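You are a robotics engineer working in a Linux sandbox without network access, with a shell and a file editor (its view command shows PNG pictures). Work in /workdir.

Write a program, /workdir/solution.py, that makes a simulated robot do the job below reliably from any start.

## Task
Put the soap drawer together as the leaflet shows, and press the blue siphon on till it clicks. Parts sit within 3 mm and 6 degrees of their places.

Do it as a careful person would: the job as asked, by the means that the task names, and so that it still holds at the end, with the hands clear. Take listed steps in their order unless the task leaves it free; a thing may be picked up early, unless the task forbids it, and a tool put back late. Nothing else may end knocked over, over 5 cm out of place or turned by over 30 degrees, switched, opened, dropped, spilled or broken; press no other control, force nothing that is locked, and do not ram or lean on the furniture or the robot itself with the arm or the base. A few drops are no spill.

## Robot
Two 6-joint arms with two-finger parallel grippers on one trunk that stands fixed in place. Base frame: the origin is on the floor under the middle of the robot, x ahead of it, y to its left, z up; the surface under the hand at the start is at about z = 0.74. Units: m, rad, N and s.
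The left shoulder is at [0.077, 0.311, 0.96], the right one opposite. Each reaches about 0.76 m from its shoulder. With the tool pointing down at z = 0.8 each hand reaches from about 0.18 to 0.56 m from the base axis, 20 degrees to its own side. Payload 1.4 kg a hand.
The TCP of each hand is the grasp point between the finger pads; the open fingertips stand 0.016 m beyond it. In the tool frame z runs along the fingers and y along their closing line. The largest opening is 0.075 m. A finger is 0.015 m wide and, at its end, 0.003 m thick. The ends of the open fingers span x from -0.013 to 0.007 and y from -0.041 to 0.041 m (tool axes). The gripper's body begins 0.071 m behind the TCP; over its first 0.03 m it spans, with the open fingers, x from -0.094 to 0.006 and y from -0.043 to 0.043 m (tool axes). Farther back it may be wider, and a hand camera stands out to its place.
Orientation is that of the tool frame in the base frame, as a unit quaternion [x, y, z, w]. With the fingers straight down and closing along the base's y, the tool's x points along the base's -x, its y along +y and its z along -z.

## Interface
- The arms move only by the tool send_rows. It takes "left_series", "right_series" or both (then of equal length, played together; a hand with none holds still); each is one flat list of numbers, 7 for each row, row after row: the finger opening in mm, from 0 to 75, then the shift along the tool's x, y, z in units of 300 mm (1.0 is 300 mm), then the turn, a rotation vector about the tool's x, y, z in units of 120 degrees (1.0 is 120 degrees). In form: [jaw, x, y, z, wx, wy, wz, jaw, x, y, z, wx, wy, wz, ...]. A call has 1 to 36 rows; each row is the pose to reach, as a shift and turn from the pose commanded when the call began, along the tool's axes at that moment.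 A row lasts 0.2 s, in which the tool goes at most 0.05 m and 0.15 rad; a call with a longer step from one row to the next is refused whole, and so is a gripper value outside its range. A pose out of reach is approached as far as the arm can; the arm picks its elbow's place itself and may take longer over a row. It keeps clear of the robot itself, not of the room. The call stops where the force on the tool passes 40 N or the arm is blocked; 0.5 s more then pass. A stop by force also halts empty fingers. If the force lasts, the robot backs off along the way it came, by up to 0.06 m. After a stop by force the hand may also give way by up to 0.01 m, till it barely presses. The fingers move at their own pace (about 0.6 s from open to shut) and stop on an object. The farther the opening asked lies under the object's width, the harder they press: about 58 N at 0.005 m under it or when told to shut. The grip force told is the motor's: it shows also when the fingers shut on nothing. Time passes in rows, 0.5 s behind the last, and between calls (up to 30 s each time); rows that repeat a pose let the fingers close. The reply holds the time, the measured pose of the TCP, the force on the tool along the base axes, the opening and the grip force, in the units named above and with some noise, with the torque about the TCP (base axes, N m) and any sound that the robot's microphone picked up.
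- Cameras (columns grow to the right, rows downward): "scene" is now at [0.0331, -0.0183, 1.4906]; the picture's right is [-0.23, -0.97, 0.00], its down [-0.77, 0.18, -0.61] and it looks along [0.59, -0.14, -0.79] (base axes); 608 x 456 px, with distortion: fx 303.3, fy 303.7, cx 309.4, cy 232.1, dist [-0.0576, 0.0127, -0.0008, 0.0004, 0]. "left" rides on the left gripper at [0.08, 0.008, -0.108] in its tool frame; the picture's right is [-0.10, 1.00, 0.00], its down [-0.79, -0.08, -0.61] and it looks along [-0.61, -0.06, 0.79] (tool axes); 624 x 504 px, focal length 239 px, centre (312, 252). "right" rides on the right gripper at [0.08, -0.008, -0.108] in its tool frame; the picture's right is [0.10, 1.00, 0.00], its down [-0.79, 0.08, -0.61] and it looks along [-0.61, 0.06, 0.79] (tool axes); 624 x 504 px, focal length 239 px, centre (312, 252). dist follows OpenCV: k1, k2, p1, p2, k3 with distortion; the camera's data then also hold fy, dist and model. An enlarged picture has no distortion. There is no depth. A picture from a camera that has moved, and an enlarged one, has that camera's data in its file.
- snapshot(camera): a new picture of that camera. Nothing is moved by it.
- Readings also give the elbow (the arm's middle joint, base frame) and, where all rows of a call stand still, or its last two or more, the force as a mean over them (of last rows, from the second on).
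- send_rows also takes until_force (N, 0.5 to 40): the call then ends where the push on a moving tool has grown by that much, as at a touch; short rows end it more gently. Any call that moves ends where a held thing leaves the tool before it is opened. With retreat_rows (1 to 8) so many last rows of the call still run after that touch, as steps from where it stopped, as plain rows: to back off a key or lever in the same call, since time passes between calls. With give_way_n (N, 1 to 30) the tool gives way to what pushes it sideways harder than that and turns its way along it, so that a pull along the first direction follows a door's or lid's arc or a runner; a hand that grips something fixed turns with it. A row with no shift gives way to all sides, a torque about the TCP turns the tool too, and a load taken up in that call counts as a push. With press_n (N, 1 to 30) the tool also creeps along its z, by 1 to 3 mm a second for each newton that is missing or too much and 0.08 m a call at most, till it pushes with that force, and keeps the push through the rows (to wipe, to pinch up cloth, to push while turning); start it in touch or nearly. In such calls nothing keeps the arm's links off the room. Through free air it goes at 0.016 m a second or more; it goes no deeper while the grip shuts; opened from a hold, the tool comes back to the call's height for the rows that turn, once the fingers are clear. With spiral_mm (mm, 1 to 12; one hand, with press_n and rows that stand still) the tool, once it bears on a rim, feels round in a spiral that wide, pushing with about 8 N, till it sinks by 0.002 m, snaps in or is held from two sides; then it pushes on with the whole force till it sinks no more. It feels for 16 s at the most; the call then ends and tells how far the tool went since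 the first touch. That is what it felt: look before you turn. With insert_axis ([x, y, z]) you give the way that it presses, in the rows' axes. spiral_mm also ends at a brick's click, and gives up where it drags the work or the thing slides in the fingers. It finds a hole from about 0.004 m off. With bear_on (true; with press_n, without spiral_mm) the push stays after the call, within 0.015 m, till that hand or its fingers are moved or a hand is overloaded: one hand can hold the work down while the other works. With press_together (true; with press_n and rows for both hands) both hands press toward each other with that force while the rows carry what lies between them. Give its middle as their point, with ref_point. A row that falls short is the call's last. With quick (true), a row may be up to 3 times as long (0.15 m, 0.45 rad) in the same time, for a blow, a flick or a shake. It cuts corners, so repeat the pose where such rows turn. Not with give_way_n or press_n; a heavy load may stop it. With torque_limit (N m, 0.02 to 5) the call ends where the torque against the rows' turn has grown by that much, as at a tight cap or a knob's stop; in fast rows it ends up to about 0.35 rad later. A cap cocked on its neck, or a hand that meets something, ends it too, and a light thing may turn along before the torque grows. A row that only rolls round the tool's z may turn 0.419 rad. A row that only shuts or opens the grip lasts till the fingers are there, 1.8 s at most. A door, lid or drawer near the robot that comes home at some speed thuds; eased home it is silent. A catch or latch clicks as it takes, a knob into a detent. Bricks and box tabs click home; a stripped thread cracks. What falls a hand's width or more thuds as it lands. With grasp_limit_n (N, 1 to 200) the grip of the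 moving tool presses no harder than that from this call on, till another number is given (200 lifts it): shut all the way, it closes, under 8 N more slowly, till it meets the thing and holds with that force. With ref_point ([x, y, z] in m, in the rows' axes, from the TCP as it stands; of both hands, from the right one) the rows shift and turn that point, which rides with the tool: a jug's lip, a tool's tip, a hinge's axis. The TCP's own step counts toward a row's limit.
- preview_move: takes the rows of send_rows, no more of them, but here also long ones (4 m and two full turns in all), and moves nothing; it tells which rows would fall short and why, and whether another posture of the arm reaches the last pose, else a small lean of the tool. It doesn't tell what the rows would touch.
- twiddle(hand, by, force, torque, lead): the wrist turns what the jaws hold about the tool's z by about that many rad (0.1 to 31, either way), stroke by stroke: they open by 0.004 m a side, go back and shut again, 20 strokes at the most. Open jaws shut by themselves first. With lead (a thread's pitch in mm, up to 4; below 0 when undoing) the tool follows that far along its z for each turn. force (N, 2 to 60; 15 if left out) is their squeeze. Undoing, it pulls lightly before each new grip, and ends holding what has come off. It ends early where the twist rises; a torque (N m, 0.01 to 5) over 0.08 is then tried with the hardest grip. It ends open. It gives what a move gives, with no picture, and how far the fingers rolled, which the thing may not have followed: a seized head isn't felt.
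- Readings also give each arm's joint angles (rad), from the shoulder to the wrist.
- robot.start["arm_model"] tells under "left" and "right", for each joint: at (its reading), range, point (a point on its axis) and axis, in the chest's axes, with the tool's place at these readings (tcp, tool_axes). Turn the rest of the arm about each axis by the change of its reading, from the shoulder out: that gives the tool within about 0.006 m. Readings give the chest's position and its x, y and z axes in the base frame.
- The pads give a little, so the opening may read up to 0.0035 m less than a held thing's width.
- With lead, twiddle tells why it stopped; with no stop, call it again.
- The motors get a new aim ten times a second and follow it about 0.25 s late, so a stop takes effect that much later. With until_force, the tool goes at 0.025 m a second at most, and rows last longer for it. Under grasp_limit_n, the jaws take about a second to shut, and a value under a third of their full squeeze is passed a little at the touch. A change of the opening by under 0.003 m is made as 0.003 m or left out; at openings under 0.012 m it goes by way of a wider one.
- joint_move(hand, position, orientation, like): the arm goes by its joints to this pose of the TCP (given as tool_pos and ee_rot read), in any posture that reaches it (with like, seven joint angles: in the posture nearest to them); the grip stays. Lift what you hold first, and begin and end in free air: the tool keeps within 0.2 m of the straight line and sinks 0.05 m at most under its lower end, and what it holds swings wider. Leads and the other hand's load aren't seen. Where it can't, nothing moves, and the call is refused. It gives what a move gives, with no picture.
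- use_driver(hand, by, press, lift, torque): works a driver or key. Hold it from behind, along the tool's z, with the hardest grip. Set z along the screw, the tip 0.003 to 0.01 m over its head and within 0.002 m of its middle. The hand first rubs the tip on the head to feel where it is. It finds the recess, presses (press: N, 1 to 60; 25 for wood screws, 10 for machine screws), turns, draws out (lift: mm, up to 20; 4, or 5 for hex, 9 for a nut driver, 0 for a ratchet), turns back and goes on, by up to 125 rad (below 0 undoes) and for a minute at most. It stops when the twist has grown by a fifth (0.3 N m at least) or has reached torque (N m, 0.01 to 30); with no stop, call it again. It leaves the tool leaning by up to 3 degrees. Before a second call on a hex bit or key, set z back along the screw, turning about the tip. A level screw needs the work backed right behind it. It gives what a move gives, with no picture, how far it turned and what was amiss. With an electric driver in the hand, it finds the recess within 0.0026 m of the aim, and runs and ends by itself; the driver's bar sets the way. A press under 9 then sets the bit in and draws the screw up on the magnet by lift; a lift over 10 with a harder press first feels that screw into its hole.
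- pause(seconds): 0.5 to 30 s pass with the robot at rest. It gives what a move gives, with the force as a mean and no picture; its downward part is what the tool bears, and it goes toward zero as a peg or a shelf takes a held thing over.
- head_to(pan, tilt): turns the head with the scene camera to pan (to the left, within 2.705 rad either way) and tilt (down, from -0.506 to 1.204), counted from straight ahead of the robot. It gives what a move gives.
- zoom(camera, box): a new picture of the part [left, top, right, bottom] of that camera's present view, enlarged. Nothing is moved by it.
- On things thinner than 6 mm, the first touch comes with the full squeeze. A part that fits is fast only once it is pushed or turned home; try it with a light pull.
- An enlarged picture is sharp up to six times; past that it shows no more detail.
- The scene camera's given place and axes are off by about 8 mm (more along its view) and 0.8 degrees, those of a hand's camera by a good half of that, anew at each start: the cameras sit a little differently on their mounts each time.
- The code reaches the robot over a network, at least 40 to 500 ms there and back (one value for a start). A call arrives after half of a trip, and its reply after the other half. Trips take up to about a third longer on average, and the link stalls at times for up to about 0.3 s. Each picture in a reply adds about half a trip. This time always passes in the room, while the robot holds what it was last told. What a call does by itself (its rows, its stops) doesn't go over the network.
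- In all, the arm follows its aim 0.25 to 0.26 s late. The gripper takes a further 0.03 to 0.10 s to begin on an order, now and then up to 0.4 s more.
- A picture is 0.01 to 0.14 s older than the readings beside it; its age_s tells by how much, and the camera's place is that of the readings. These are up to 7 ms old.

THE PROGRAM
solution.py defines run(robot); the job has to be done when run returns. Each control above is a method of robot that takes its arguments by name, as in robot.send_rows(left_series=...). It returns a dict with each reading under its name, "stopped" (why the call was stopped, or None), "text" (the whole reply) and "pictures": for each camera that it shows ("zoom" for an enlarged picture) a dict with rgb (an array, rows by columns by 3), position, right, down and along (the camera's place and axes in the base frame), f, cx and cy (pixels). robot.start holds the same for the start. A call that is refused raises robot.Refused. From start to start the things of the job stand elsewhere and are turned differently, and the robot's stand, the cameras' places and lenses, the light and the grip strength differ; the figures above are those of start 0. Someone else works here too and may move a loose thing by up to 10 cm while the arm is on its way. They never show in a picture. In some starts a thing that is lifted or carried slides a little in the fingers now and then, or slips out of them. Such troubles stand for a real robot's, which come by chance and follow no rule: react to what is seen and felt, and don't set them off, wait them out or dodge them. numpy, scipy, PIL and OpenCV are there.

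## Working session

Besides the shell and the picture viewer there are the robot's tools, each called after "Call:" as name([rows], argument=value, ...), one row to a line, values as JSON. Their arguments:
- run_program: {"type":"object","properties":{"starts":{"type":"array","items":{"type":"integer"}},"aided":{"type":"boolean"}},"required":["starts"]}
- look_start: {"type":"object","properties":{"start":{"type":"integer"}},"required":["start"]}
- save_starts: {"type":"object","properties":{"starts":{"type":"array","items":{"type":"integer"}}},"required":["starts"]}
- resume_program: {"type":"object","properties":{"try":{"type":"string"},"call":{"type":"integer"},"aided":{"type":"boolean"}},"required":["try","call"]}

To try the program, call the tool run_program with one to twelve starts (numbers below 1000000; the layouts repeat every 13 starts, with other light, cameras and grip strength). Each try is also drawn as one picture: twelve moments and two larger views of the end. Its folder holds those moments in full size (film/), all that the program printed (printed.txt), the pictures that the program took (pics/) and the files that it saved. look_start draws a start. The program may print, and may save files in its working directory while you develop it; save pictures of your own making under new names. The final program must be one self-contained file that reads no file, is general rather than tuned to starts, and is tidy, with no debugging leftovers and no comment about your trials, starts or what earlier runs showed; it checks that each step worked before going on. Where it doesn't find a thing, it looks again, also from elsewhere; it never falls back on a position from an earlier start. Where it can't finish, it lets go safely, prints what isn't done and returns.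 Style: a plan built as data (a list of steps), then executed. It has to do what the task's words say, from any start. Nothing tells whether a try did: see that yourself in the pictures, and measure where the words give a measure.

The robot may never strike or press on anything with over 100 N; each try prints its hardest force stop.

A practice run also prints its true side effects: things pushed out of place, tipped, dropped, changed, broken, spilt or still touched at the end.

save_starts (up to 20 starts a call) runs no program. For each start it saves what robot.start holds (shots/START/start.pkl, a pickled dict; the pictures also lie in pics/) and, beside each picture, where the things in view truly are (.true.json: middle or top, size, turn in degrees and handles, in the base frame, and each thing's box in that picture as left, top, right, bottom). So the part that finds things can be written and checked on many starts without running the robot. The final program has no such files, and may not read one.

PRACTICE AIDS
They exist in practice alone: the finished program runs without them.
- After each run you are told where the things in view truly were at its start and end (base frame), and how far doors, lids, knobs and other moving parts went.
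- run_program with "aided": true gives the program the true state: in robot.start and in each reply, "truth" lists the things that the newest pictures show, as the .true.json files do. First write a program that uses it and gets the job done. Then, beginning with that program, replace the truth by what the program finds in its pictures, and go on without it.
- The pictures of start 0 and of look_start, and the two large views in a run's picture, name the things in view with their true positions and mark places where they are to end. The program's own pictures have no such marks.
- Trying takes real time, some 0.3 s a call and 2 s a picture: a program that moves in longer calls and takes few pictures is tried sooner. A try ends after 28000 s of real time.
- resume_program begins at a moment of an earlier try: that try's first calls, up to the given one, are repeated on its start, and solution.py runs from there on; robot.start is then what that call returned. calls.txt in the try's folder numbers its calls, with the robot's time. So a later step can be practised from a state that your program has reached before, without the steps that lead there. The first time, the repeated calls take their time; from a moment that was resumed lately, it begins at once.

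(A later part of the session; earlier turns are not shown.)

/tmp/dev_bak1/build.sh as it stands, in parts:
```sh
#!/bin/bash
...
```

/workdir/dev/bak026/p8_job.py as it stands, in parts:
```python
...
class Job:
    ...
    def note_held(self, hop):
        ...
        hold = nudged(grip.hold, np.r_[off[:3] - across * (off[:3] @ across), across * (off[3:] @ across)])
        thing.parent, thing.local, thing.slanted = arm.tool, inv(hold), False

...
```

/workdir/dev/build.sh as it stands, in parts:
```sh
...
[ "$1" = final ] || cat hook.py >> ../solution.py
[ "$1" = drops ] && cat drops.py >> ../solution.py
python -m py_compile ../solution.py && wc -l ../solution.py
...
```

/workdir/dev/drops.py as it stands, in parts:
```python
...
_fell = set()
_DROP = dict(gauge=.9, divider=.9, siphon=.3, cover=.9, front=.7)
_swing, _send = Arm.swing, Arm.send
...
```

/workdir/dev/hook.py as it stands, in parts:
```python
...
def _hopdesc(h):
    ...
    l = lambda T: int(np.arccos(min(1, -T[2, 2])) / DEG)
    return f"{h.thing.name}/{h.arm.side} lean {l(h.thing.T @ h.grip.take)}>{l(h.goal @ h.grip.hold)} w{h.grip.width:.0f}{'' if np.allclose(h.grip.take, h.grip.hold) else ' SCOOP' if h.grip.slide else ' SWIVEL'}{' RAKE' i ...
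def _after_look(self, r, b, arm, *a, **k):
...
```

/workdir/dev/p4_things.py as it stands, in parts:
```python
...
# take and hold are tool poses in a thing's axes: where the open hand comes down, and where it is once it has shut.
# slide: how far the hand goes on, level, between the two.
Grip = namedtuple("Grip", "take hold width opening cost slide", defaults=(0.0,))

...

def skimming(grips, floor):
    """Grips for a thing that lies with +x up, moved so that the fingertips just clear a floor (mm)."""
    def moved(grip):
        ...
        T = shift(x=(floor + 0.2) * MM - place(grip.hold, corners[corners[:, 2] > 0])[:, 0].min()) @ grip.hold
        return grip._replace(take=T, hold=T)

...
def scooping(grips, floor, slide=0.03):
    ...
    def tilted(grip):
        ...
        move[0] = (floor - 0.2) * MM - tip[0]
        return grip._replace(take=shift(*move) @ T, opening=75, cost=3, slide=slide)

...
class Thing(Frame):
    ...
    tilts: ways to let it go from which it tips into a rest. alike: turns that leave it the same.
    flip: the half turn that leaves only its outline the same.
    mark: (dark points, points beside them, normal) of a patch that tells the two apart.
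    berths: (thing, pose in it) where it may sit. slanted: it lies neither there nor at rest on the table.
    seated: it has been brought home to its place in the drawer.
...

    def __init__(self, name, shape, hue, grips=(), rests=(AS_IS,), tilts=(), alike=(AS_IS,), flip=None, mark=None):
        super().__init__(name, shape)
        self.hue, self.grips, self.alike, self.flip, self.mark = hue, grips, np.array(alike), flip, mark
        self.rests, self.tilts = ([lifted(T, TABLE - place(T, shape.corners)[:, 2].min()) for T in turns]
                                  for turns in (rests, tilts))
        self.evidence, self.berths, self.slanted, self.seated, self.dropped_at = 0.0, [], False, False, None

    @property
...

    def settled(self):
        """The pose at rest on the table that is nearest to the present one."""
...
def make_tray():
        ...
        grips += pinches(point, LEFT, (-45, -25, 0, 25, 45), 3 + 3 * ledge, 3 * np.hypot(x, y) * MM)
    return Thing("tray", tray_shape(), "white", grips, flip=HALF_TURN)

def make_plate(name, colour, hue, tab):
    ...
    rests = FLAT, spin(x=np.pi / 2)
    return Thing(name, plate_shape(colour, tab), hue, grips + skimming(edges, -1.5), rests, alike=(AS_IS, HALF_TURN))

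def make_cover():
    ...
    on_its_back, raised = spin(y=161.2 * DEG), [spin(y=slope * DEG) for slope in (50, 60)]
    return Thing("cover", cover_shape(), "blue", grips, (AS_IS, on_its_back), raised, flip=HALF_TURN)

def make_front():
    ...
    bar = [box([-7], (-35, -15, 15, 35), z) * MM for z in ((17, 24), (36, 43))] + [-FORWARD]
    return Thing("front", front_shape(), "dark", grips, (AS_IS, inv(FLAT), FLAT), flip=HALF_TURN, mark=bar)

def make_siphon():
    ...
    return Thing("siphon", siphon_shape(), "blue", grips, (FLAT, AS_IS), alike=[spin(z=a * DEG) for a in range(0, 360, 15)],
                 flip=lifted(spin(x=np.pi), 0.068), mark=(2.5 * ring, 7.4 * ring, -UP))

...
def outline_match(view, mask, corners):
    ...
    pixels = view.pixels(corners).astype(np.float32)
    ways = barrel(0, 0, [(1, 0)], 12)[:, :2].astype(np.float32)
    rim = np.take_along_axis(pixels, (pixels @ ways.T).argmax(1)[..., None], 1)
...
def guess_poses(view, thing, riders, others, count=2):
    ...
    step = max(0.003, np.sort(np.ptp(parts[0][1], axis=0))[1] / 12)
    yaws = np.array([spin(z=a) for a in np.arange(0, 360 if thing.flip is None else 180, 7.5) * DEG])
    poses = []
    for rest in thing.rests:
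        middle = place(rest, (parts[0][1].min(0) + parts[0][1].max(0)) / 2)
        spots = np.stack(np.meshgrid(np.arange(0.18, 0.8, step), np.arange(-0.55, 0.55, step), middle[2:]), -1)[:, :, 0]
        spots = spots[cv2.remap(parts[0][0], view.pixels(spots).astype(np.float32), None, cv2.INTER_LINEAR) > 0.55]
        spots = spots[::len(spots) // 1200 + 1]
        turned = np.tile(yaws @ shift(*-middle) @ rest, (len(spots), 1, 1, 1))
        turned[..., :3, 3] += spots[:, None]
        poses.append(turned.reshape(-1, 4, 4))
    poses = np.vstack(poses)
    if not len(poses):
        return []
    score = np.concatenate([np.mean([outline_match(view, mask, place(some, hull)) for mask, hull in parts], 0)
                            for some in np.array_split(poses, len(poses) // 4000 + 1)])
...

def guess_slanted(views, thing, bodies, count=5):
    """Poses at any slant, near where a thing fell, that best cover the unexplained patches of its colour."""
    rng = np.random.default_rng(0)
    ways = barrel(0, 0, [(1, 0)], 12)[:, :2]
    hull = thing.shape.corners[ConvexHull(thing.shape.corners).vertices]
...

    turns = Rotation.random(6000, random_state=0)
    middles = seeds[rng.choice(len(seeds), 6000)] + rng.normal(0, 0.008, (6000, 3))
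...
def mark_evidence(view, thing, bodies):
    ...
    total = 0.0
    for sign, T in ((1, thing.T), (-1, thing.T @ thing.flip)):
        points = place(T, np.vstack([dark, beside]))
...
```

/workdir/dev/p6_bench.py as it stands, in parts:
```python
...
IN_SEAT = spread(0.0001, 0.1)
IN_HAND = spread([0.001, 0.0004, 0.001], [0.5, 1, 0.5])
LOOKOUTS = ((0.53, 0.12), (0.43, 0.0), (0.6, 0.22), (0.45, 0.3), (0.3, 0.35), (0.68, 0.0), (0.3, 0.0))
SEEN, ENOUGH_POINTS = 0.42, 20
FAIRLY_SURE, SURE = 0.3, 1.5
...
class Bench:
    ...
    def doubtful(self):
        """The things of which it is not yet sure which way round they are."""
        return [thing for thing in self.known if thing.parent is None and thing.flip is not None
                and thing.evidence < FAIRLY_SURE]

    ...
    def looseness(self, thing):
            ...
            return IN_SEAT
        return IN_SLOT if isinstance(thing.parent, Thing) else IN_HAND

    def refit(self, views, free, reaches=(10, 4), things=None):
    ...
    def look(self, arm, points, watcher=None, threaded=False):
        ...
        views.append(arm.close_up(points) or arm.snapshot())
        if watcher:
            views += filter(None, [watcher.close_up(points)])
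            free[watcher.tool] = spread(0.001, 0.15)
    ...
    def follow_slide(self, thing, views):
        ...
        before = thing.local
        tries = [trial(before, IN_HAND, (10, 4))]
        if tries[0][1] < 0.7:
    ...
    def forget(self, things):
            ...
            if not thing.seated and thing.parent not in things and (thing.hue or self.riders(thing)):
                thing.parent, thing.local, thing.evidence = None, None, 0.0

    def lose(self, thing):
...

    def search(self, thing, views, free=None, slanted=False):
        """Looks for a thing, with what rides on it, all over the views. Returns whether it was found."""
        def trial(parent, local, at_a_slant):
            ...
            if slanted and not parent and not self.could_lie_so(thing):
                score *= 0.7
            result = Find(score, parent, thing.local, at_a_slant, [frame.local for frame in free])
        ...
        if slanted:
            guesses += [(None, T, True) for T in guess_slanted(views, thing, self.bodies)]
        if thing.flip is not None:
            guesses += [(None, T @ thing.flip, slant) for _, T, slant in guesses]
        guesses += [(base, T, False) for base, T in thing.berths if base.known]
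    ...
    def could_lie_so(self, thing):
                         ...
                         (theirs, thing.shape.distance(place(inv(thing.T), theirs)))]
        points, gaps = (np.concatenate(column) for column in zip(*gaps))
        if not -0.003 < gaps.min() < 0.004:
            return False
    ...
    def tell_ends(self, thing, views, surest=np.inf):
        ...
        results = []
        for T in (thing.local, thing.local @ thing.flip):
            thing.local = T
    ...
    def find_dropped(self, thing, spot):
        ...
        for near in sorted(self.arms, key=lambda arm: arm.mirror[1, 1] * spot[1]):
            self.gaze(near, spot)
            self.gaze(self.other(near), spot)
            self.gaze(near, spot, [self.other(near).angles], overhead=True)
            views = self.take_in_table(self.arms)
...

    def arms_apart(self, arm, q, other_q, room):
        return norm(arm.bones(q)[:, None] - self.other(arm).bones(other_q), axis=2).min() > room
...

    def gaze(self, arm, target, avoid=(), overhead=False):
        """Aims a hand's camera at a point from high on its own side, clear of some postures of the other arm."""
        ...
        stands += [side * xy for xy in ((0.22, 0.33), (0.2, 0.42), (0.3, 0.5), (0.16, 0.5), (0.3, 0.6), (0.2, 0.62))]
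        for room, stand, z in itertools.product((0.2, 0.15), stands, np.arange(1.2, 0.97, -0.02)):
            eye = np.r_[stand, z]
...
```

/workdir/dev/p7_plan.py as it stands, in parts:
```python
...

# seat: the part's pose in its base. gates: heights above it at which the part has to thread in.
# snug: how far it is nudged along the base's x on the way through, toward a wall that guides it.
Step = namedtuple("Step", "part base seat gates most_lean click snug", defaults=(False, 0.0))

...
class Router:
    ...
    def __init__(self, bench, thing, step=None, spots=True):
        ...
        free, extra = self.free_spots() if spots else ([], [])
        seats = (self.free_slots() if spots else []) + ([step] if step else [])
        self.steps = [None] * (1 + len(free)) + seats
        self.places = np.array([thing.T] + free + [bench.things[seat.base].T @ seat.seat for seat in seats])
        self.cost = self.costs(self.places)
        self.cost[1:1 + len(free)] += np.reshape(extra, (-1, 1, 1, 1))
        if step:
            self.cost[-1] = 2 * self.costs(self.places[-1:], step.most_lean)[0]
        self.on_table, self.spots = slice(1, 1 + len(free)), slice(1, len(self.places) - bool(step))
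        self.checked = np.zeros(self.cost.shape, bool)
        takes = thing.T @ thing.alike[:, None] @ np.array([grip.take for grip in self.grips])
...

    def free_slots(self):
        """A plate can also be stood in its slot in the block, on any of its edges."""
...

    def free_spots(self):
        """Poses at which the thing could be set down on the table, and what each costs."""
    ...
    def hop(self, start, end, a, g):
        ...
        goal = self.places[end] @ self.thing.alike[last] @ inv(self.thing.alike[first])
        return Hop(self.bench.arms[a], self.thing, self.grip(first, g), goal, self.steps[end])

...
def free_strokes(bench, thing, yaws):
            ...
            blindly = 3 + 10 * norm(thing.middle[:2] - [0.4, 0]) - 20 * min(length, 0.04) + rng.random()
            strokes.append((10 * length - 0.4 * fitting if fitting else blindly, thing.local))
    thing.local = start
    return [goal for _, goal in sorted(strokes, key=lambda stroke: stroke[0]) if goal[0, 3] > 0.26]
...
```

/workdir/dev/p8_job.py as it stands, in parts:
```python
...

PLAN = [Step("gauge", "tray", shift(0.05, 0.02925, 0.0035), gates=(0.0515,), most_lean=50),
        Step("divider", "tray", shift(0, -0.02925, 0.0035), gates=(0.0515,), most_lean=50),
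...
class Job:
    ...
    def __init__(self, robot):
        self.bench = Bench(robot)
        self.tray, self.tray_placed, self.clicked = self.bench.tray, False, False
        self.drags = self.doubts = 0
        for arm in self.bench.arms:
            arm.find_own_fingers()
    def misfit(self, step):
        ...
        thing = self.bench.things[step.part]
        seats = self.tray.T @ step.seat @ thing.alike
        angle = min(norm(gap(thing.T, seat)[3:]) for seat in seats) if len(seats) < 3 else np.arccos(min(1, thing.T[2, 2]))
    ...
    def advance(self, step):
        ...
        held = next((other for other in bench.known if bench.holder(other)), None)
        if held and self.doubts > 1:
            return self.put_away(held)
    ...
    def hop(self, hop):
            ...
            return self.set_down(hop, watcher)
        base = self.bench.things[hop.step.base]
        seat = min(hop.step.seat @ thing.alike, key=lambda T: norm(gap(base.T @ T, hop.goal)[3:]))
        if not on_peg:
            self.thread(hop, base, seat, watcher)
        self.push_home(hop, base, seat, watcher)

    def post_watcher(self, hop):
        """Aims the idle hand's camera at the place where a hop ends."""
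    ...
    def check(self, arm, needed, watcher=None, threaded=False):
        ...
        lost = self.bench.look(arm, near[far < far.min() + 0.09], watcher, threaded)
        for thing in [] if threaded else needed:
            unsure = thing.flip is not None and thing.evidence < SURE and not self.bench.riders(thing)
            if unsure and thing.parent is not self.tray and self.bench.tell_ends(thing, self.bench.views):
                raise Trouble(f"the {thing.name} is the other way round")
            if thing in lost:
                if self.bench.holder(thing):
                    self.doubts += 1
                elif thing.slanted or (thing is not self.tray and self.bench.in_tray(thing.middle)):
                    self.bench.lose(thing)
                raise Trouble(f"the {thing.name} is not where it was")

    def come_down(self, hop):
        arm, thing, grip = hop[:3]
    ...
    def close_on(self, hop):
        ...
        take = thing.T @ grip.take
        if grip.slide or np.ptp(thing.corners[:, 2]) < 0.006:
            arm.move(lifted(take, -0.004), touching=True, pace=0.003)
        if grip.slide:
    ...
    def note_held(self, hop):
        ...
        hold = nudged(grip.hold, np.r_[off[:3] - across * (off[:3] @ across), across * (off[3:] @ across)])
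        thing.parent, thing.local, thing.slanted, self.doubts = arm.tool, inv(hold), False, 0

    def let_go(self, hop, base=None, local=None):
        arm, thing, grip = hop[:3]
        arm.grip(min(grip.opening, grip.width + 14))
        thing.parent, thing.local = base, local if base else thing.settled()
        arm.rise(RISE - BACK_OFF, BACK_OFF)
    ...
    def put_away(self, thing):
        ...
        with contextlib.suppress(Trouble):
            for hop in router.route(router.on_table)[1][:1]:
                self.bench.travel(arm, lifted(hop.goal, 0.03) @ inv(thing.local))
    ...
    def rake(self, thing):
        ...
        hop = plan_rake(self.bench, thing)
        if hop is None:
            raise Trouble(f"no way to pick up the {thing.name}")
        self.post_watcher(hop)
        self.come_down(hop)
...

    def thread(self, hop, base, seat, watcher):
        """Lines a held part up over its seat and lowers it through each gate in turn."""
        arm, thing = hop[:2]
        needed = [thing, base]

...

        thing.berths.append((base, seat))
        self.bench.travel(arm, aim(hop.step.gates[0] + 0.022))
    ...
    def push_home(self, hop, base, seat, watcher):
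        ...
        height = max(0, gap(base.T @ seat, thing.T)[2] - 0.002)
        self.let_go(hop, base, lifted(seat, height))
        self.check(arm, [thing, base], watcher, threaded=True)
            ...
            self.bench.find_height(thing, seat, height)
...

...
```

View /tmp/a.png

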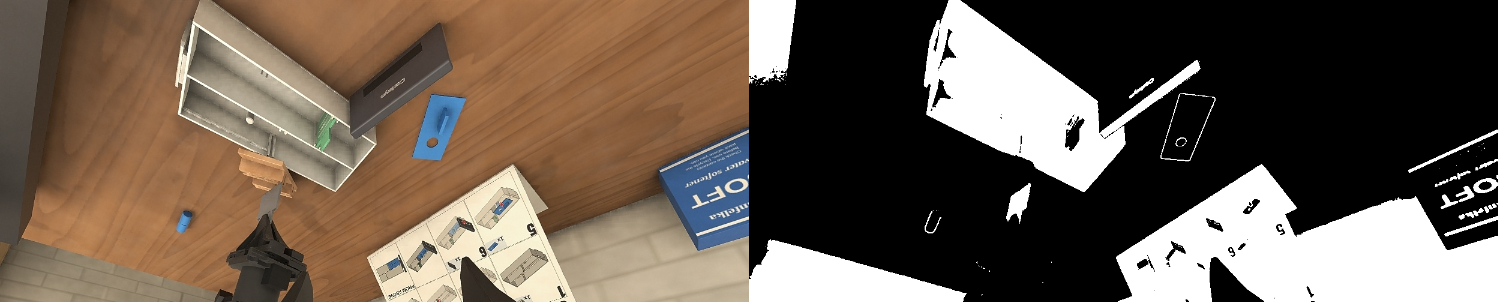

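```bash
cd /workdir/dev; cp -r . /tmp/bak029 2>/dev/null; python - <<'E'
from ed import *
# ---- grips / things
sub('p4_things.py','''# slide: how far the hand goes on, level, between the two.
Grip = namedtuple("Grip", "take hold width opening cost slide", defaults=(0.0,))''','''# Between the two, the hand is sent lower by press, to bring the fingertips to the table, and then on, level, by slide.
Grip = namedtuple("Grip", "take hold width opening cost press slide", defaults=(0.0, 0.0))''')
sub('p4_things.py','def skimming(grips, floor):','def skimming(grips, floor, press=0.0):')
sub('p4_things.py','return grip._replace(take=T, hold=T)','return grip._replace(take=T, hold=T, press=press)')
sub('p4_things.py','opening=75, cost=3, slide=slide)','opening=75, cost=3, press=0.004, slide=slide)')
sub('p4_things.py','skimming(edges, -1.5)','skimming(edges, -1.5, 0.004)')
sub('p4_things.py','''    flip: the half turn that leaves only its outline the same.
    mark: (dark points, points beside them, normal) of a patch that tells the two apart.
''','''    flips: half turns that leave only its outline the same.
    mark: (dark points, points beside them, normal) of a patch that tells which way round it is.
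''')
sub('p4_things.py','''alike=(AS_IS,), flip=None, mark=None):
        super().__init__(name, shape)
        self.hue, self.grips, self.alike, self.flip, self.mark = hue, grips, np.array(alike), flip, mark''','''alike=(AS_IS,), flips=(), mark=None):
        super().__init__(name, shape)
        self.hue, self.grips, self.alike, self.flips, self.mark = hue, grips, np.array(alike), flips, mark''')
sub('p4_things.py','''        self.evidence, self.berths, self.slanted, self.seated, self.dropped_at = 0.0, [], False, False, None
''','''        self.evidence, self.doubts, self.berths = 0.0, 0, []
        self.slanted, self.seated, self.dropped_at = False, False, None
''')
sub('p4_things.py','''    def settled(self):''','''    def flip(self, T):
        """The one of its flips that is most nearly about the vertical at this pose."""
        return max(self.flips, key=lambda flip: (T @ flip)[2, :3] @ T[2, :3])

    def settled(self):''')
sub('p4_things.py','"white", grips, flip=HALF_TURN)','"white", grips, flips=[HALF_TURN])')
sub('p4_things.py','raised, flip=HALF_TURN)','raised, flips=[HALF_TURN])')
sub('p4_things.py','''    return Thing("front", front_shape(), "dark", grips, (AS_IS, inv(FLAT), FLAT), flip=HALF_TURN, mark=bar)''','''    flips = HALF_TURN, lifted(spin(x=np.pi), 0.0782)
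    return Thing("front", front_shape(), "dark", grips, (AS_IS, inv(FLAT), FLAT), flips=flips, mark=bar)''')
sub('p4_things.py','flip=lifted(spin(x=np.pi), 0.068)','flips=[lifted(spin(x=np.pi), 0.068)]')
sub('p4_things.py','np.arange(0, 360 if thing.flip is None else 180, 7.5)','np.arange(0, 360, 7.5)')
sub('p4_things.py','thing.T @ thing.flip))','thing.T @ thing.flip(thing.T)))')
sub('p4_things.py','def guess_slanted(views, thing, bodies, count=5):','def guess_slanted(views, thing, bodies, rng, count=5):')
sub('p4_things.py','''    rng = np.random.default_rng(0)
    ways = barrel''','''    ways = barrel''')
sub('p4_things.py','Rotation.random(6000, random_state=0)','Rotation.from_quat(rng.normal(size=(6000, 4)))')
# ---- bench
sub('p6_bench.py','''if thing.parent is None and thing.flip is not None
                and thing.evidence < FAIRLY_SURE]''','''if thing.parent is None and thing.flips and thing.evidence < FAIRLY_SURE]''')
sub('p6_bench.py','guess_slanted(views, thing, self.bodies)]','guess_slanted(views, thing, self.bodies, rng)]')
sub('p6_bench.py','''        if thing.flip is not None:
            guesses += [(None, T @ thing.flip, slant)''','''        if thing.flips:
            guesses += [(None, T @ thing.flip(T), slant)''')
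sub('p6_bench.py','thing.local @ thing.flip):','thing.local @ thing.flip(thing.T)):')
sub('p6_bench.py','''                if thing.flip is not None:
''','''                if thing.flips:
''')
sub('p6_bench.py','''IN_HAND = spread([0.001, 0.0004, 0.001], [0.5, 1, 0.5])
''','''IN_HAND = spread([0.001, 0.0004, 0.001], [0.5, 1, 0.5])
BY_ITS_EDGES = spread([0.001, 0.0004, 0.001], [0.5, 0.03, 0.5])
''')
sub('p6_bench.py','''        return IN_SLOT if isinstance(thing.parent, Thing) else IN_HAND
''','''        if isinstance(thing.parent, Thing):
            return IN_SLOT
        return BY_ITS_EDGES if thing.hue in ("green", "grey") and abs(thing.local[1, 0]) < 0.5 else IN_HAND
''')
sub('p6_bench.py','tries = [trial(before, IN_HAND, (10, 4))]','tries = [trial(before, self.looseness(thing), (10, 4))]')
sub('p6_bench.py','''        points, gaps = (np.concatenate(column) for column in zip(*gaps))
''','''        _, y, z = place(inv(self.tray.T), points).T
        if self.in_tray(thing.middle) and (y[z < 0.05] < -0.002).any() and (y[z < 0.05] > 0.002).any():
            return False
        points, gaps = (np.concatenate(column) for column in zip(*gaps))
''')
sub('p6_bench.py','score *= 0.7','score *= 0.6')
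sub('p6_bench.py','''                thing.parent, thing.local, thing.evidence = None, None, 0.0
''','''                thing.parent, thing.local, thing.evidence, thing.doubts = None, None, 0.0, 0
''')
between('p6_bench.py','    def arms_apart(','    def gaze(','''    def arm_room(self, arm, q, other_q):
        return norm(arm.bones(q)[:, None] - self.other(arm).bones(other_q), axis=2).min()

    def find_way(self, arm, goal, jaw):
        """Joint angles along the lowest way to a pose that is clear for the hand and what it holds; or None."""
        def raised(q, height):
            above = arm.solve(lifted(arm.pose_at(q), height))
            return above if ((above > LOWEST + 0.02) & (above < HIGHEST - 0.02)).all() else q - np.eye(6)[1] * 2.2 * height

        start, end = arm.angles, arm.solve(goal)
        obstacles, there = self.obstacles(arm.tool), self.other(arm).angles
        apart = min(0.11, self.arm_room(arm, start, there) - 0.005)
        if self.arm_room(arm, end, there) < apart:
            return None
        loads = [(hand_shape(round(max(arm.opening, jaw or 0))), np.eye(4))]
        loads += [(thing.shape, thing.local) for thing in self.riders(arm.tool)]
        heights = sorted(itertools.product((0, 0.015, 0.03, 0.045, 0.07, 0.11, 0.16), repeat=2),
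                         key=lambda h: max(arm.tool.T[2, 3] + h[0], goal[2, 3] + h[1]) + 0.2 * sum(h))
        for margin, (first, second) in itertools.product((0.016 if len(arm.sightings) > 2 else 0.03, 0.005), heights):
            corners = [start, raised(start, first), raised(end, second), end]
            path = np.vstack([np.linspace(a, b, int(abs(b - a).max() / 0.05) + 2)[1:]
                              for a, b in zip(corners, corners[1:]) if abs(b - a).max() > 1e-3] + [end])
            for q in path:
                T = arm.pose_at(q)
                room = min(margin, 0.4 * min(norm(T[:3, 3] - P[:3, 3]) for P in (arm.tool.T, goal)) - 0.004)
                if not (all(self.is_clear(shape, T @ local, obstacles, room) for shape, local in loads)
                        and self.arm_room(arm, q, there) > apart):
                    break
            else:
                return path[::-2][::-1]
        return None

    def try_travel(self, arm, goal, jaw=None):
        """Swings an arm to a pose. Returns False if there is no clear way."""
        if abs(arm.solve(goal) - arm.angles).max() < 0.05 and jaw is None:
            return True
        path = self.find_way(arm, goal, jaw)
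        if path is not None:
            arm.swing(path, jaw)
        return path is not None

    def travel(self, arm, goal, jaw=None):
        """Swings an arm to a pose, if need be after parking the other one."""
        other = self.other(arm)
        if not (self.try_travel(arm, goal, jaw) or (self.try_travel(other, other.home) and self.try_travel(arm, goal, jaw))):
            raise Trouble(f"no clear way for the {arm.side} arm")

''')
between('p6_bench.py','        for room, stand, z in itertools.product((0.2',None,'''        poses = []
        for stand, z in itertools.product(stands, np.arange(1.2, 0.97, -0.02)):
            eye = np.r_[stand, z]
            ahead = unit(target - eye)
            across = unit(np.cross(UP, ahead))
            poses.append(pose(np.c_[np.cross(across, ahead), across, ahead], eye) @ spin(y=0.2) @ shift(-0.08, 0, 0.108))
        fitting = (T for room, T in itertools.product((0.2, 0.15), poses)
                   if T[2, 3] > TABLE + 0.15 and arm.strain(T) < np.inf
                   and all(self.arm_room(arm, arm.solve(T), q) > room for q in avoid))
        for T in [*itertools.islice(fitting, 0, 40, 4), arm.home]:
            if self.try_travel(arm, T, None if arm.jaw == 75 else 75):
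                return
''')
sub('p6_bench.py','''            self.gaze(near, spot)
            self.gaze(self.other(near), spot)
''','''            for arm in sorted(self.arms, key=lambda arm: arm.tool.T[2, 3]):
                self.gaze(arm, spot)
''')
# ---- plan
sub('p7_plan.py','''# seat: the part's pose in its base. gates: heights above it at which the part has to thread in.
# snug: how far it is nudged along the base's x on the way through, toward a wall that guides it.
Step = namedtuple("Step", "part base seat gates''','''# seat: the part's pose in the tray. gates: heights above it at which the part has to thread in.
# snug: how far it is nudged along the tray's x on the way through, toward a wall that guides it.
Step = namedtuple("Step", "part seat gates''')
sub('p7_plan.py','''        seats = (self.free_slots() if spots else []) + ([step] if step else [])
        self.steps = [None] * (1 + len(free)) + seats
        self.places = np.array([thing.T] + free + [bench.things[seat.base].T @ seat.seat for seat in seats])
        self.cost = self.costs(self.places)
        self.cost[1:1 + len(free)] += np.reshape(extra, (-1, 1, 1, 1))
''','''        self.places = np.array([thing.T] + free + ([bench.tray.T @ step.seat] if step else []))
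        self.step, self.spots = step, slice(1, 1 + len(free))
        self.cost = self.costs(self.places)
        self.cost[self.spots] += np.reshape(extra, (-1, 1, 1, 1))
''')
sub('p7_plan.py','''        self.on_table, self.spots = slice(1, 1 + len(free)), slice(1, len(self.places) - bool(step))
''','')
between('p7_plan.py','    def free_slots(self):','    def free_spots(self):','')
sub('p7_plan.py','goal, self.steps[end])','goal, self.step if end == self.spots.stop else None)')
sub('p7_plan.py','''            strokes.append((10 * length - 0.4 * fitting if fitting else blindly, thing.local))
''','''            if fitting or length > 0.017:
                strokes.append((10 * length - 0.4 * fitting if fitting else blindly, thing.local))
''')
# ---- job
s=open('p8_job.py').read().replace('", "tray", shift','", shift'); open('p8_job.py','w').write(s)
sub('p8_job.py','''        self.tray, self.tray_placed, self.clicked = self.bench.tray, False, False
        self.drags = self.doubts = 0
''','''        self.tray, self.tray_placed, self.drags, self.clicked = self.bench.tray, False, 0, False
''')
sub('p8_job.py','if held and self.doubts > 1:','if held and held.doubts > 1:')
sub('p8_job.py','router.route(router.on_table)','router.route(router.spots)')
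sub('p8_job.py','thing.slanted, self.doubts = arm.tool, inv(hold), False, 0','thing.slanted = arm.tool, inv(hold), False')
between('p8_job.py','        for thing in [] if threaded else needed:','    def come_down','''        for thing in [] if threaded else needed:
            unsure = thing.flips and thing.evidence < SURE and not self.bench.riders(thing)
            if unsure and thing.parent is not self.tray and self.bench.tell_ends(thing, self.bench.views):
                raise Trouble(f"the {thing.name} is the other way round")
            thing.doubts = thing.doubts + 1 if thing in lost else 0
            if thing.doubts:
                self.bench.doubt(thing)
                raise Trouble(f"the {thing.name} is not where it was")

''')
sub('p6_bench.py','''    def search(self, thing, views''','''    def doubt(self, thing):
        """Gives up the pose of a resting thing that a close look has contradicted, unless a wide one can settle it."""
        if self.holder(thing):
            return
        if thing.slanted or (thing is not self.tray and self.in_tray(thing.middle)):
            self.lose(thing)
        elif thing.doubts > 1:
            self.forget([thing])

    def search(self, thing, views''')
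sub('p8_job.py','''        if grip.slide or np.ptp(thing.corners[:, 2]) < 0.006:
            arm.move(lifted(take, -0.004), touching=True, pace=0.003)''','''        if grip.press:
            arm.move(lifted(take, -grip.press), touching=True, pace=0.003)''')
sub('p8_job.py','''        if hop is None:
            raise Trouble(f"no way''','''        if hop is None:
            self.bench.lose(thing)
            raise Trouble(f"no way''')
between('p8_job.py','        base = self.bench.things[hop.step.base]','    def post_watcher','''        seat = min(hop.step.seat @ thing.alike, key=lambda T: norm(gap(self.tray.T @ T, hop.goal)[3:]))
        if not on_peg:
            self.thread(hop, seat, watcher)
        self.push_home(hop, seat, watcher)

''')
sub('p8_job.py','''    def let_go(self, hop, base=None, local=None):
        arm, thing, grip = hop[:3]
        arm.grip(min(grip.opening, grip.width + 14))
        thing.parent, thing.local = base, local if base else thing.settled()''','''    def let_go(self, hop, in_tray=None):
        """Opens the fingers and backs away from a thing that stays on the table, or at a pose in the tray."""
        arm, thing, grip = hop[:3]
        arm.grip(min(grip.opening, grip.width + 14))
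        thing.parent, thing.local = (None, thing.settled()) if in_tray is None else (self.tray, in_tray)''')
s=open('p8_job.py').read(); i=s.index('    def thread(')
t=s[i:].replace('hop, base, seat, watcher','hop, seat, watcher').replace('self.let_go(hop, base, ','self.let_go(hop, ').replace('base is self.tray and ','').replace('base.T','self.tray.T').replace('[thing, base]','[thing, self.tray]').replace('(base, seat)','(self.tray, seat)')
open('p8_job.py','w').write(s[:i]+t)
sub('hook.py',"{' ' + h.step.base if h.step else ''}","{' tray' if h.step else ''}")
sub('t34.py','guess_slanted(V,th,B.bodies)','guess_slanted(V,th,B.bodies,np.random.default_rng(0))')
E
grep -n 'base\b\|\.flip\b[^(]\|arms_apart' p*.py; ./build.sh drops; cat smoke.py | head -30
```

```text
p6_bench.py:224:        guesses += [(base, T, False) for base, T in thing.berths if base.known]
p6_bench.py:328:            if not thing.known and [base for base, _ in thing.berths] == [block]:
2197 ../solution.py
smoke ok
import pickle,runpy,os,numpy as np,cv2
os.chdir('/tmp')
S=pickle.load(open('/workdir/shots/0/start.pkl','rb'))
class Stop(BaseException): pass
class R:
    start=S; Refused=type('Refused',(Exception,),{}); n=0
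    def rep(s,**k):
        s.n+=1
        if s.n>14: raise Stop
        return dict(S,stopped=None,text='',**k)
    def send_rows(s,**k): return s.rep()
    def snapshot(s,camera): return s.rep()
    def zoom(s,camera,box):
        p=dict(S['pictures'][camera]); l,t,r,b=box; k=624/(r-l)
        p['rgb']=cv2.warpAffine(p['rgb'],np.array([[k,0,-l*k],[0,k,-t*k]]),(624,504)); p['f']*=k; p['cx']=(p['cx']-l)*k; p['cy']=(p['cy']-t)*k
        return s.rep(pictures={'zoom':p})
try: runpy.run_path('/workdir/solution.py')['run'](R())
except Stop: print('smoke ok')
```

```bash
cd /workdir/dev; python - <<'E'
from ed import *
sub('p6_bench.py','        if watcher:\n','        if watcher and watcher.located:\n')
sub('drops.py','gauge=.9, divider=.9, siphon=.3, cover=.9, front=.7','gauge=.8, divider=.8, siphon=.5, cover=.6, front=.9')
E
./build.sh drops
```

```text
2197 ../solution.py
smoke ok
```

Call:
run_program(starts=[119,120,121,122,123,124])

```text
start 119: the program ran to its end; ended at 914 s after 654 calls; force stops 1, the hardest at 40 N; side effects: none; picture: runs/030_start119/film.png
truly, at the start (base frame, m): soap drawer tray middle [0.471, -0.019, 0.767], turned -168.0 degrees; drawer divider middle [0.481, -0.303, 0.785], turned -108.0 degrees; softener cover middle [0.508, 0.193, 0.752], turned 99.0 degrees; drawer front middle [0.638, 0.162, 0.779], turned -133.0 degrees; siphon middle [0.635, -0.165, 0.749], turned 35.0 degrees; slotted block middle [0.49, -0.273, 0.753], turned -108.0 degrees
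truly, at the end (base frame, m): soap drawer tray middle [0.409, 0.002, 0.767], turned -165.0 degrees; liquid gauge middle [0.365, -0.04, 0.781], turned 15.0 degrees; drawer divider middle [0.398, 0.03, 0.781], turned 15.0 degrees; softener cover middle [0.457, 0.045, 0.798], turned -165.0 degrees; drawer front middle [0.532, 0.035, 0.78], turned -165.0 degrees; siphon middle [0.436, 0.04, 0.781], turned -164.0 degrees; slotted block middle [0.49, -0.274, 0.753], turned -108.0 degrees

start 120: the program ran to its end; ended at 840 s after 625 calls; force stops 0; side effects: none; picture: runs/030_start120/film.png
truly, at the start (base frame, m): soap drawer tray middle [0.388, -0.025, 0.767], turned 2.0 degrees; liquid gauge middle [0.558, -0.199, 0.785], turned -56.0 degrees; drawer divider middle [0.591, -0.249, 0.785], turned -56.0 degrees; softener cover middle [0.477, 0.161, 0.752], turned -1.0 degrees; drawer front middle [0.53, 0.313, 0.779], turned 64.0 degrees; siphon middle [0.494, -0.344, 0.749], turned -136.0 degrees; slotted block middle [0.574, -0.223, 0.753], turned -56.0 degrees
truly, at the end (base frame, m): soap drawer tray middle [0.386, -0.023, 0.767], turned 1.0 degrees; liquid gauge middle [0.44, 0.007, 0.781], turned 1.0 degrees; drawer divider middle [0.39, -0.052, 0.781], turned -179.0 degrees; softener cover middle [0.33, -0.052, 0.798], turned 1.0 degrees; drawer front middle [0.259, -0.024, 0.78], turned 1.0 degrees; siphon middle [0.35, -0.053, 0.781], turned 109.0 degrees; slotted block middle [0.574, -0.223, 0.753], turned -56.0 degrees

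start 121: the program ran to its end; ended at 593 s after 453 calls; force stops 0; side effects: none; picture: runs/030_start121/film.png
truly, at the start (base frame, m): soap drawer tray middle [0.55, 0.09, 0.767], turned -132.0 degrees; liquid gauge middle [0.445, -0.133, 0.785], turned -65.0 degrees; drawer divider middle [0.471, -0.187, 0.785], turned -65.0 degrees; softener cover middle [0.34, 0.254, 0.752], turned 148.0 degrees; drawer front middle [0.58, 0.353, 0.779], turned 90.0 degrees; siphon middle [0.287, 0.061, 0.749], turned -56.0 degrees; slotted block middle [0.458, -0.159, 0.753], turned -65.0 degrees
truly, at the end (base frame, m): soap drawer tray middle [0.41, 0.051, 0.767], turned -134.0 degrees; liquid gauge middle [0.393, -0.008, 0.781], turned 46.0 degrees; drawer divider middle [0.386, 0.069, 0.781], turned -134.0 degrees; softener cover middle [0.43, 0.113, 0.798], turned -134.0 degrees; drawer front middle [0.499, 0.142, 0.78], turned -134.0 degrees; siphon middle [0.414, 0.097, 0.781], turned -113.0 degrees; slotted block middle [0.458, -0.159, 0.753], turned -65.0 degrees

start 122: the program ran to its end; ended at 961 s after 757 calls; force stops 0; side effects: none; picture: runs/030_start122/film.png
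truly, at the start (base frame, m): soap drawer tray middle [0.644, 0.073, 0.767], turned -116.0 degrees; liquid gauge middle [0.548, -0.144, 0.785], turned -103.0 degrees; drawer divider middle [0.535, -0.203, 0.785], turned -103.0 degrees; softener cover middle [0.493, 0.388, 0.752], turned -12.0 degrees; drawer front middle [0.452, 0.232, 0.779], turned 22.0 degrees; siphon middle [0.404, -0.129, 0.749], turned 0.0 degrees; slotted block middle [0.542, -0.172, 0.753], turned -103.0 degrees
truly, at the end (base frame, m): soap drawer tray middle [0.447, 0.056, 0.767], turned -30.0 degrees; liquid gauge middle [0.47, 0.01, 0.745], turned -45.0 degrees; drawer divider middle [0.244, -0.208, 0.741], turned -121.0 degrees; softener cover middle [0.383, 0.059, 0.798], turned -30.0 degrees; drawer front middle [0.337, 0.12, 0.78], turned -30.0 degrees; siphon middle [0.401, 0.049, 0.781], turned -58.0 degrees

start 123: the program ran to its end; ended at 730 s after 552 calls; force stops 0; side effects: none; picture: runs/030_start123/film.png
truly, at the start (base frame, m): soap drawer tray middle [0.458, -0.087, 0.767], turned 164.0 degrees; liquid gauge middle [0.457, -0.29, 0.785], turned -83.0 degrees; drawer divider middle [0.464, -0.35, 0.785], turned -83.0 degrees; softener cover middle [0.449, 0.218, 0.752], turned 112.0 degrees; drawer front middle [0.6, 0.121, 0.779], turned -152.0 degrees; siphon middle [0.613, -0.34, 0.749], turned -45.0 degrees; slotted block middle [0.46, -0.319, 0.753], turned -83.0 degrees
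truly, at the end (base frame, m): soap drawer tray middle [0.409, -0.08, 0.767], turned -126.0 degrees; liquid gauge middle [0.401, -0.141, 0.781], turned -126.0 degrees; drawer divider middle [0.383, -0.067, 0.781], turned 54.0 degrees; softener cover middle [0.419, -0.017, 0.798], turned -126.0 degrees; drawer front middle [0.485, 0.022, 0.78], turned -126.0 degrees; siphon middle [0.406, -0.034, 0.781], turned 37.0 degrees; slotted block middle [0.46, -0.319, 0.753], turned -83.0 degrees

start 124: the program ran to its end; ended at 931 s after 735 calls; force stops 0; side effects: none; picture: runs/030_start124/film.png
truly, at the start (base frame, m): soap drawer tray middle [0.606, -0.003, 0.767], turned -127.0 degrees; liquid gauge middle [0.406, -0.197, 0.785], turned -63.0 degrees; drawer divider middle [0.433, -0.251, 0.785], turned -63.0 degrees; softener cover middle [0.357, 0.236, 0.752], turned 39.0 degrees; drawer front middle [0.432, 0.088, 0.779], turned 168.0 degrees; siphon middle [0.585, -0.313, 0.749], turned 166.0 degrees; slotted block middle [0.418, -0.223, 0.753], turned -63.0 degrees
truly, at the end (base frame, m): soap drawer tray middle [0.408, 0.078, 0.767], turned -151.0 degrees; liquid gauge middle [0.198, -0.245, 0.741], turned 33.0 degrees; drawer divider middle [0.39, 0.101, 0.781], turned 29.0 degrees; softener cover middle [0.443, 0.132, 0.798], turned -151.0 degrees; drawer front middle [0.519, 0.141, 0.78], turned -151.0 degrees; siphon middle [0.425, 0.121, 0.781], turned -44.0 degrees; slotted block middle [0.419, -0.223, 0.753], turned -63.0 degrees
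```

```bash
cd /workdir/dev; ./sm.sh 030 | cut -c1-2000
```

```text
== 030_start119
drag;tray/r:0>0 w3;gauge/r:10>9 w3 tray;DROP;@ [444,-119,741] up[-1.0,0,0] #13;gauge/r:45>44 w50; !! 94 t135 stops so far: 1, the hardest at 40 N | (right hand): the force on the tool passed its limit at 40 ;R:fingers shut to 53.9 mm on the gauge;gauge/r:45>44 w50;gauge/r:49>39 w3 tray;OK-ga;divider/r:10>10 w3 tray;DROP;@ [467,-165,742] up[-1.0,0,0] #49;divider/r:45>44 w50;divider/r:39>50 w3 tray;OK-di;siphon/r:45>45 w18 SWIVEL;DROP;@ [318,-215,749] up[-1.0,0,0] #79;siphon/r:33>55 w18;SLIP;@ [316,-209,749] up[-1.0,0,0] #87;siphon/r:33>55 w18;siphon/l:0>0 w18 tray;OK-si;cover/l:10>9 w6 tray;DROP;@ [443,109,752] up[0,0,1.0] #119;cover/l:19>20 w30 tray;R:no clear way for the left arm;OK-co;front/l:29>30 w14 tray;DROP;@ [584,110,779] up[0,0,1.0] #147;front/l:29>30 w14 tray;OK-fr;calls 654 real 1036 cpu 197;
== 030_start120
gauge/r:20>20 w3 tray;DROP;@ [540,-136,741] up[1.0,0,0] #9;gauge/r:0>0 w24;gauge/r:45>44 w50;gauge/r:39>50 w3 tray;OK-ga;divider/r:20>20 w3 tray;DROP;@ [569,-231,767] up[1.0,0,0] slant #48;divider/r:39>49 w54 SLANT tray; !! 252 t332 (right hand): the force on the tool changed by as much as was asked; the commanded pose now lies ; !! 253 t334 (right hand): the force on the tool changed by as much as was asked; the commanded pose now lies ; !! 255 t337 (right hand): the force on the tool changed by as much as was asked; the commanded pose now lies ; !! 257 t340 (right hand): the force on the tool changed by as much as was asked; the commanded pose now lies ;OK-di;siphon/r:44>45 w18;DROP;@ [451,-355,749] up[-0.5,0.9,0] #72;siphon/r:33>55 w18;siphon/r:0>0 w18 tray;OK-si;cover/l:0>0 w6 tray;R:cover is not where it was;cover/l:10>9 w30 tray;OK-co;front/l:9>9 w14 tray;DROP;@ [509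,258,751] up[1.0,0,0] #122;front/l:45>45 w15;SLIP;@ [520,257,751] up[1.0,0,0] #130;front/l:49>39 w15;front/l:10>9 w14 tray;OK-fr;calls 625 real 932 cpu 188;
== 030_start121
siphon/r:44>45 w18;drag;tray/l:0>0 w3;gauge/r:2>0 w3 tray;OK-ga;divider/r:2>0 w3 tray;OK-di;siphon/l:0>0 w18 tray; !! 192 t262 heard: thud;DROP;@ [288,83,773] up[0,0,-1.0] slant #50;siphon/l:0>0 w18 SLANT tray;OK-si;cover/l:0>0 w6 tray;DROP;@ [376,167,752] up[0,0,1.0] #70;cover/l:19>20 w6 tray;R:no clear way for the left arm;OK-co;front/l:19>20 w14;DROP;@ [517,308,779] up[0,0,1.0] #95;front/l:10>10 w14 tray;OK-fr;calls 453 real 700 cpu 134;
== 030_start122
front/l:0>0 w14;DROP;@ [363,224,779] up[0,0,1.0] #8;drag;tray/r:45>45 w3;gauge/r:30>30 w3 tray;DROP;@ [474,-17,744] up[-1.0,0,0] INTRAY[57,-29] #22;gauge/r:14>15 w0 RAKE;@ [471,-11,744] up[-1.0,0,0] INTRAY[57,-28] #29;gauge/l:15>15 w0 RAKE;@ [461,-2,745] up[-1.0,0,0] INTRAY[44,-29] #36;gauge/r:19>19 w54;R:fingers shut to 65.3 mm on the gauge;gauge/l:15>15 w0 RAKE;@ [457,-1,744] up[-1.0,0,0] INTRAY[40,-29] #49;gauge/r:19>20 w54;R:fingers shut to 65.3 mm on the gauge;FAILED gauge the gauge would not go in;divider/r:10>10 w3 tray;DROP;@ [405,34,797] up[-1.0,0,0] slant INTRAY[-23,-25] #65;divider/r:45>44 w50 SLANT;R:fingers shut to 0 mm on the divider;@ [442,31,781] up[0,0,1.0] on tray INTRAY[2,-29] #74;@ [361,222,779] up[0,0,1.0] #76;divider/l:0>0 w3 tray;R:fingers shut to 0 mm on the divider;divider/l:20>20 w3 tray;R:divider is not where it was;@ [380,69,768] up[0.6,0.8,0] slant INTRAY[-71,-29] #88;divider/r:11>44 w50 SLANT;divider/r:45>44 w50;OK-di;siphon/r:40>50 w18;R:siphon is the other way round;siphon/r:0>0 w18;DROP;@ [368,-85,749] up[-1.0,0,0] #117;siphon/r:28>61 w18;siphon/r:0>0 w18 tray;OK-si;cover/l:0>0 w6 tray;OK-co;front/l:0>0 w14 tray;OK-fr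;calls 757 real 1122 cpu 302;
== 030_start123
drag;tray/r:0>0 w3;gauge/r:2>0 w3 tray;OK-ga;divider/r:2>0 w3 tray;DROP;@ [390,-53,797] up[-1.0,0,0] slant INTRAY[-13,-29] #27;divider/l:64>25 w36 SLANT tray;OK-di;siphon/r:30>29 w18;siphon/r:34>55 w18;siphon/r:0>0 w18 tray; !! 253 t350 heard: thud;DROP;@ [405,-222,749] up[-1.0,0,0] #66;siphon/r:0>0 w18;siphon/r:33>55 w18;siphon/r:0>0 w18 tray;OK-si;cover/l:0>0 w6 tray;OK-co;front/l:40>39 w14 tray;DROP;@ [561,79,779] up[0,0,1.0] #122;front/l:29>29 w14 tray;OK-fr;calls 552 real 822 cpu 157;
== 030_start124
front/l:0>0 w14;R:front is the other way round;front/l:19>20 w14;drag;tray/r:25>25 w3;gauge/r:2>0 w3 tray;DROP;@ False #24;@ False #26;R:no way to pick up the gauge;@ False #29;@ [205,-248,742] up[-1.0,0,0] #31;R:no way to pick up the gauge;@ False #34;@ [205,-248,742] up[-1.0,0,0] #36;R:no way to pick up the gauge;FAILED gauge the gauge would not go in;@ False #39;@ False #41;divider/r:2>0 w3 tray;DROP;@ [416,-41,767] up[0,1.0,0] INTRAY[7,58] #49;front/l:19>20 w14;DROP;@ [542,265,779] up[0,0,1.0] #63;drag;tray/r:0>0 w3;divider/r:40>49 w3 tray;OK-di;siphon/r:33>55 w18;siphon/l:0>0 w18 tray;OK-si;cover/l:0>0 w6;DROP;@ [347,240,752] up[0,0,1.0] #123;cover/l:0>0 w6;cover/l:9>10 w6 tray;OK-co;front/l:20>20 w14 tray;OK-fr;calls 735 real 1111 cpu 239;
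```

```bash
cd /workdir/dev; cat > t38.py <<'E'
from sim import *
import re,collections
S=collections.defaultdict(list)
for d in sorted(glob.glob('/workdir/runs/0[23][05689]_*')):
    if d.split('/')[-1][:3] not in('025','028','029','030'): continue
    try: R=records(d)
    except Exception: continue
    L=open(d+'/log.txt').read()
    for m in re.finditer(r'push_home[^\n]*\n((?:   [^\n]*\n)*  look[^\n]*\n(?:   [^\n]*\n)*  look#(\d+)[^\n]*\n)(?:  [^\n]*\n)*DONE (\w+)',L):
        B,V=restore(R[int(m[2])]); th=B.things[m[3]]
        if th.parent is not B.tray: continue
        a,n=B.refit(V,{th:IN_SEAT},(4,),[th]).get(th,(0,0)); S[m[3]].append((round(a,2),n))
for k,v in S.items(): print(k,len(v),[(float(a),n) for a,n in sorted(v)[:7]],np.median([a for a,n in v]),min(n for a,n in v))
E
python t38.py; grep -n -B7 -A3 'DONE divider' ../runs/030_start122/log.txt | cut -c1-170;  grep -n -B4 -A3 'no clear way' ../runs/030_start121/log.txt | cut -c1-170
```

```text
gauge 22 [(0.52, 153), (0.53, 171), (0.54, 139), (0.54, 142), (0.59, 160), (0.66, 158), (0.69, 159)] 0.74 127
divider 19 [(0.23, 222), (0.41, 160), (0.47, 163), (0.51, 158), (0.53, 122), (0.54, 115), (0.56, 132)] 0.58 101
siphon 24 [(0.57, 203), (0.59, 196), (0.6, 193), (0.61, 138), (0.62, 208), (0.62, 210), (0.62, 221)] 0.66 138
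cover 22 [(0.57, 363), (0.66, 298), (0.66, 536), (0.71, 303), (0.71, 398), (0.71, 422), (0.74, 312)] 0.755 271
front 22 [(0.61, 471), (0.63, 499), (0.63, 533), (0.64, 540), (0.65, 535), (0.67, 520), (0.69, 403)] 0.73 371
194-set_down c486 t626 
195-  look#103 c490 r tool[8.0 -2.1 -1.0 0.5 -0.7 0.8] bl0.77/100 di0.89/559 slid[-2.5 -0.4 3.5 0.8 -0.5 0.3]
196-  look#104 c493 r tool[-0.0 0.0 -0.1 0.0 -0.0 0.1] di0.85/492 slid[0.1 -0.0 -0.1 -0.0 0.0 -0.0]
197-   send c494 r n4 jaw48.6 read-cmd[0.3 -0.0 0.7 -0.2 -0.0 0.1] F[1.3 0.2 0.6]
198-   send c495 r n2 jaw62.7 read-cmd[1.2 -0.2 -0.6 -0.0 0.0 0.3] F[-0.4  0.1  0.8]
199-  table#105 c504 known ['tr', 'bl', 'ga', 'co', 'fr', 'si']
200-  search divider [439,31,780] up[0.0,0.0,1.0] on tray INTRAY[0,-30] 
201:DONE divider [2.1 0.5]
202-STEP siphon
203-  table#106 c510 known ['tr', 'bl', 'ga', 'di', 'co', 'fr', 'si']
204-  table#107 c520 known ['tr', 'bl', 'ga', 'di', 'co', 'fr', 'si']
146-  look#75 c303 l tool[-0.0 0.0 0.2 0.1 -0.0 -0.0] co0.93/312
147-   send c304 l n2 jaw4.9 read-cmd[0.5 -0.2 0.5 0.1 0.0 0.1] F[-0.1 -0.3  2. ]
148-  look#76 c306 l tool[-0.3 1.7 0.1 0.1 0.2 0.1] co0.91/316 slid[0.3 -0.1 -0.3 -0.1 0.2 -0.1] seat[-3.8 -79.3 -17.5 -0.8 -0.3 -23.3]
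149-thread c306 t409 
150:RECOVER no clear way for the left arm
151-  table#77 c312 known ['tr', 'bl', 'ga', 'di', 'co', 'fr', 'si']
152-  look#78 c315 r tool[-1.2 2.5 0.6 0.3 -0.4 0.2] tr0.80/640 bl0.76/102 ga0.87/127 co0.88/227
153-thread c315 t415 
```

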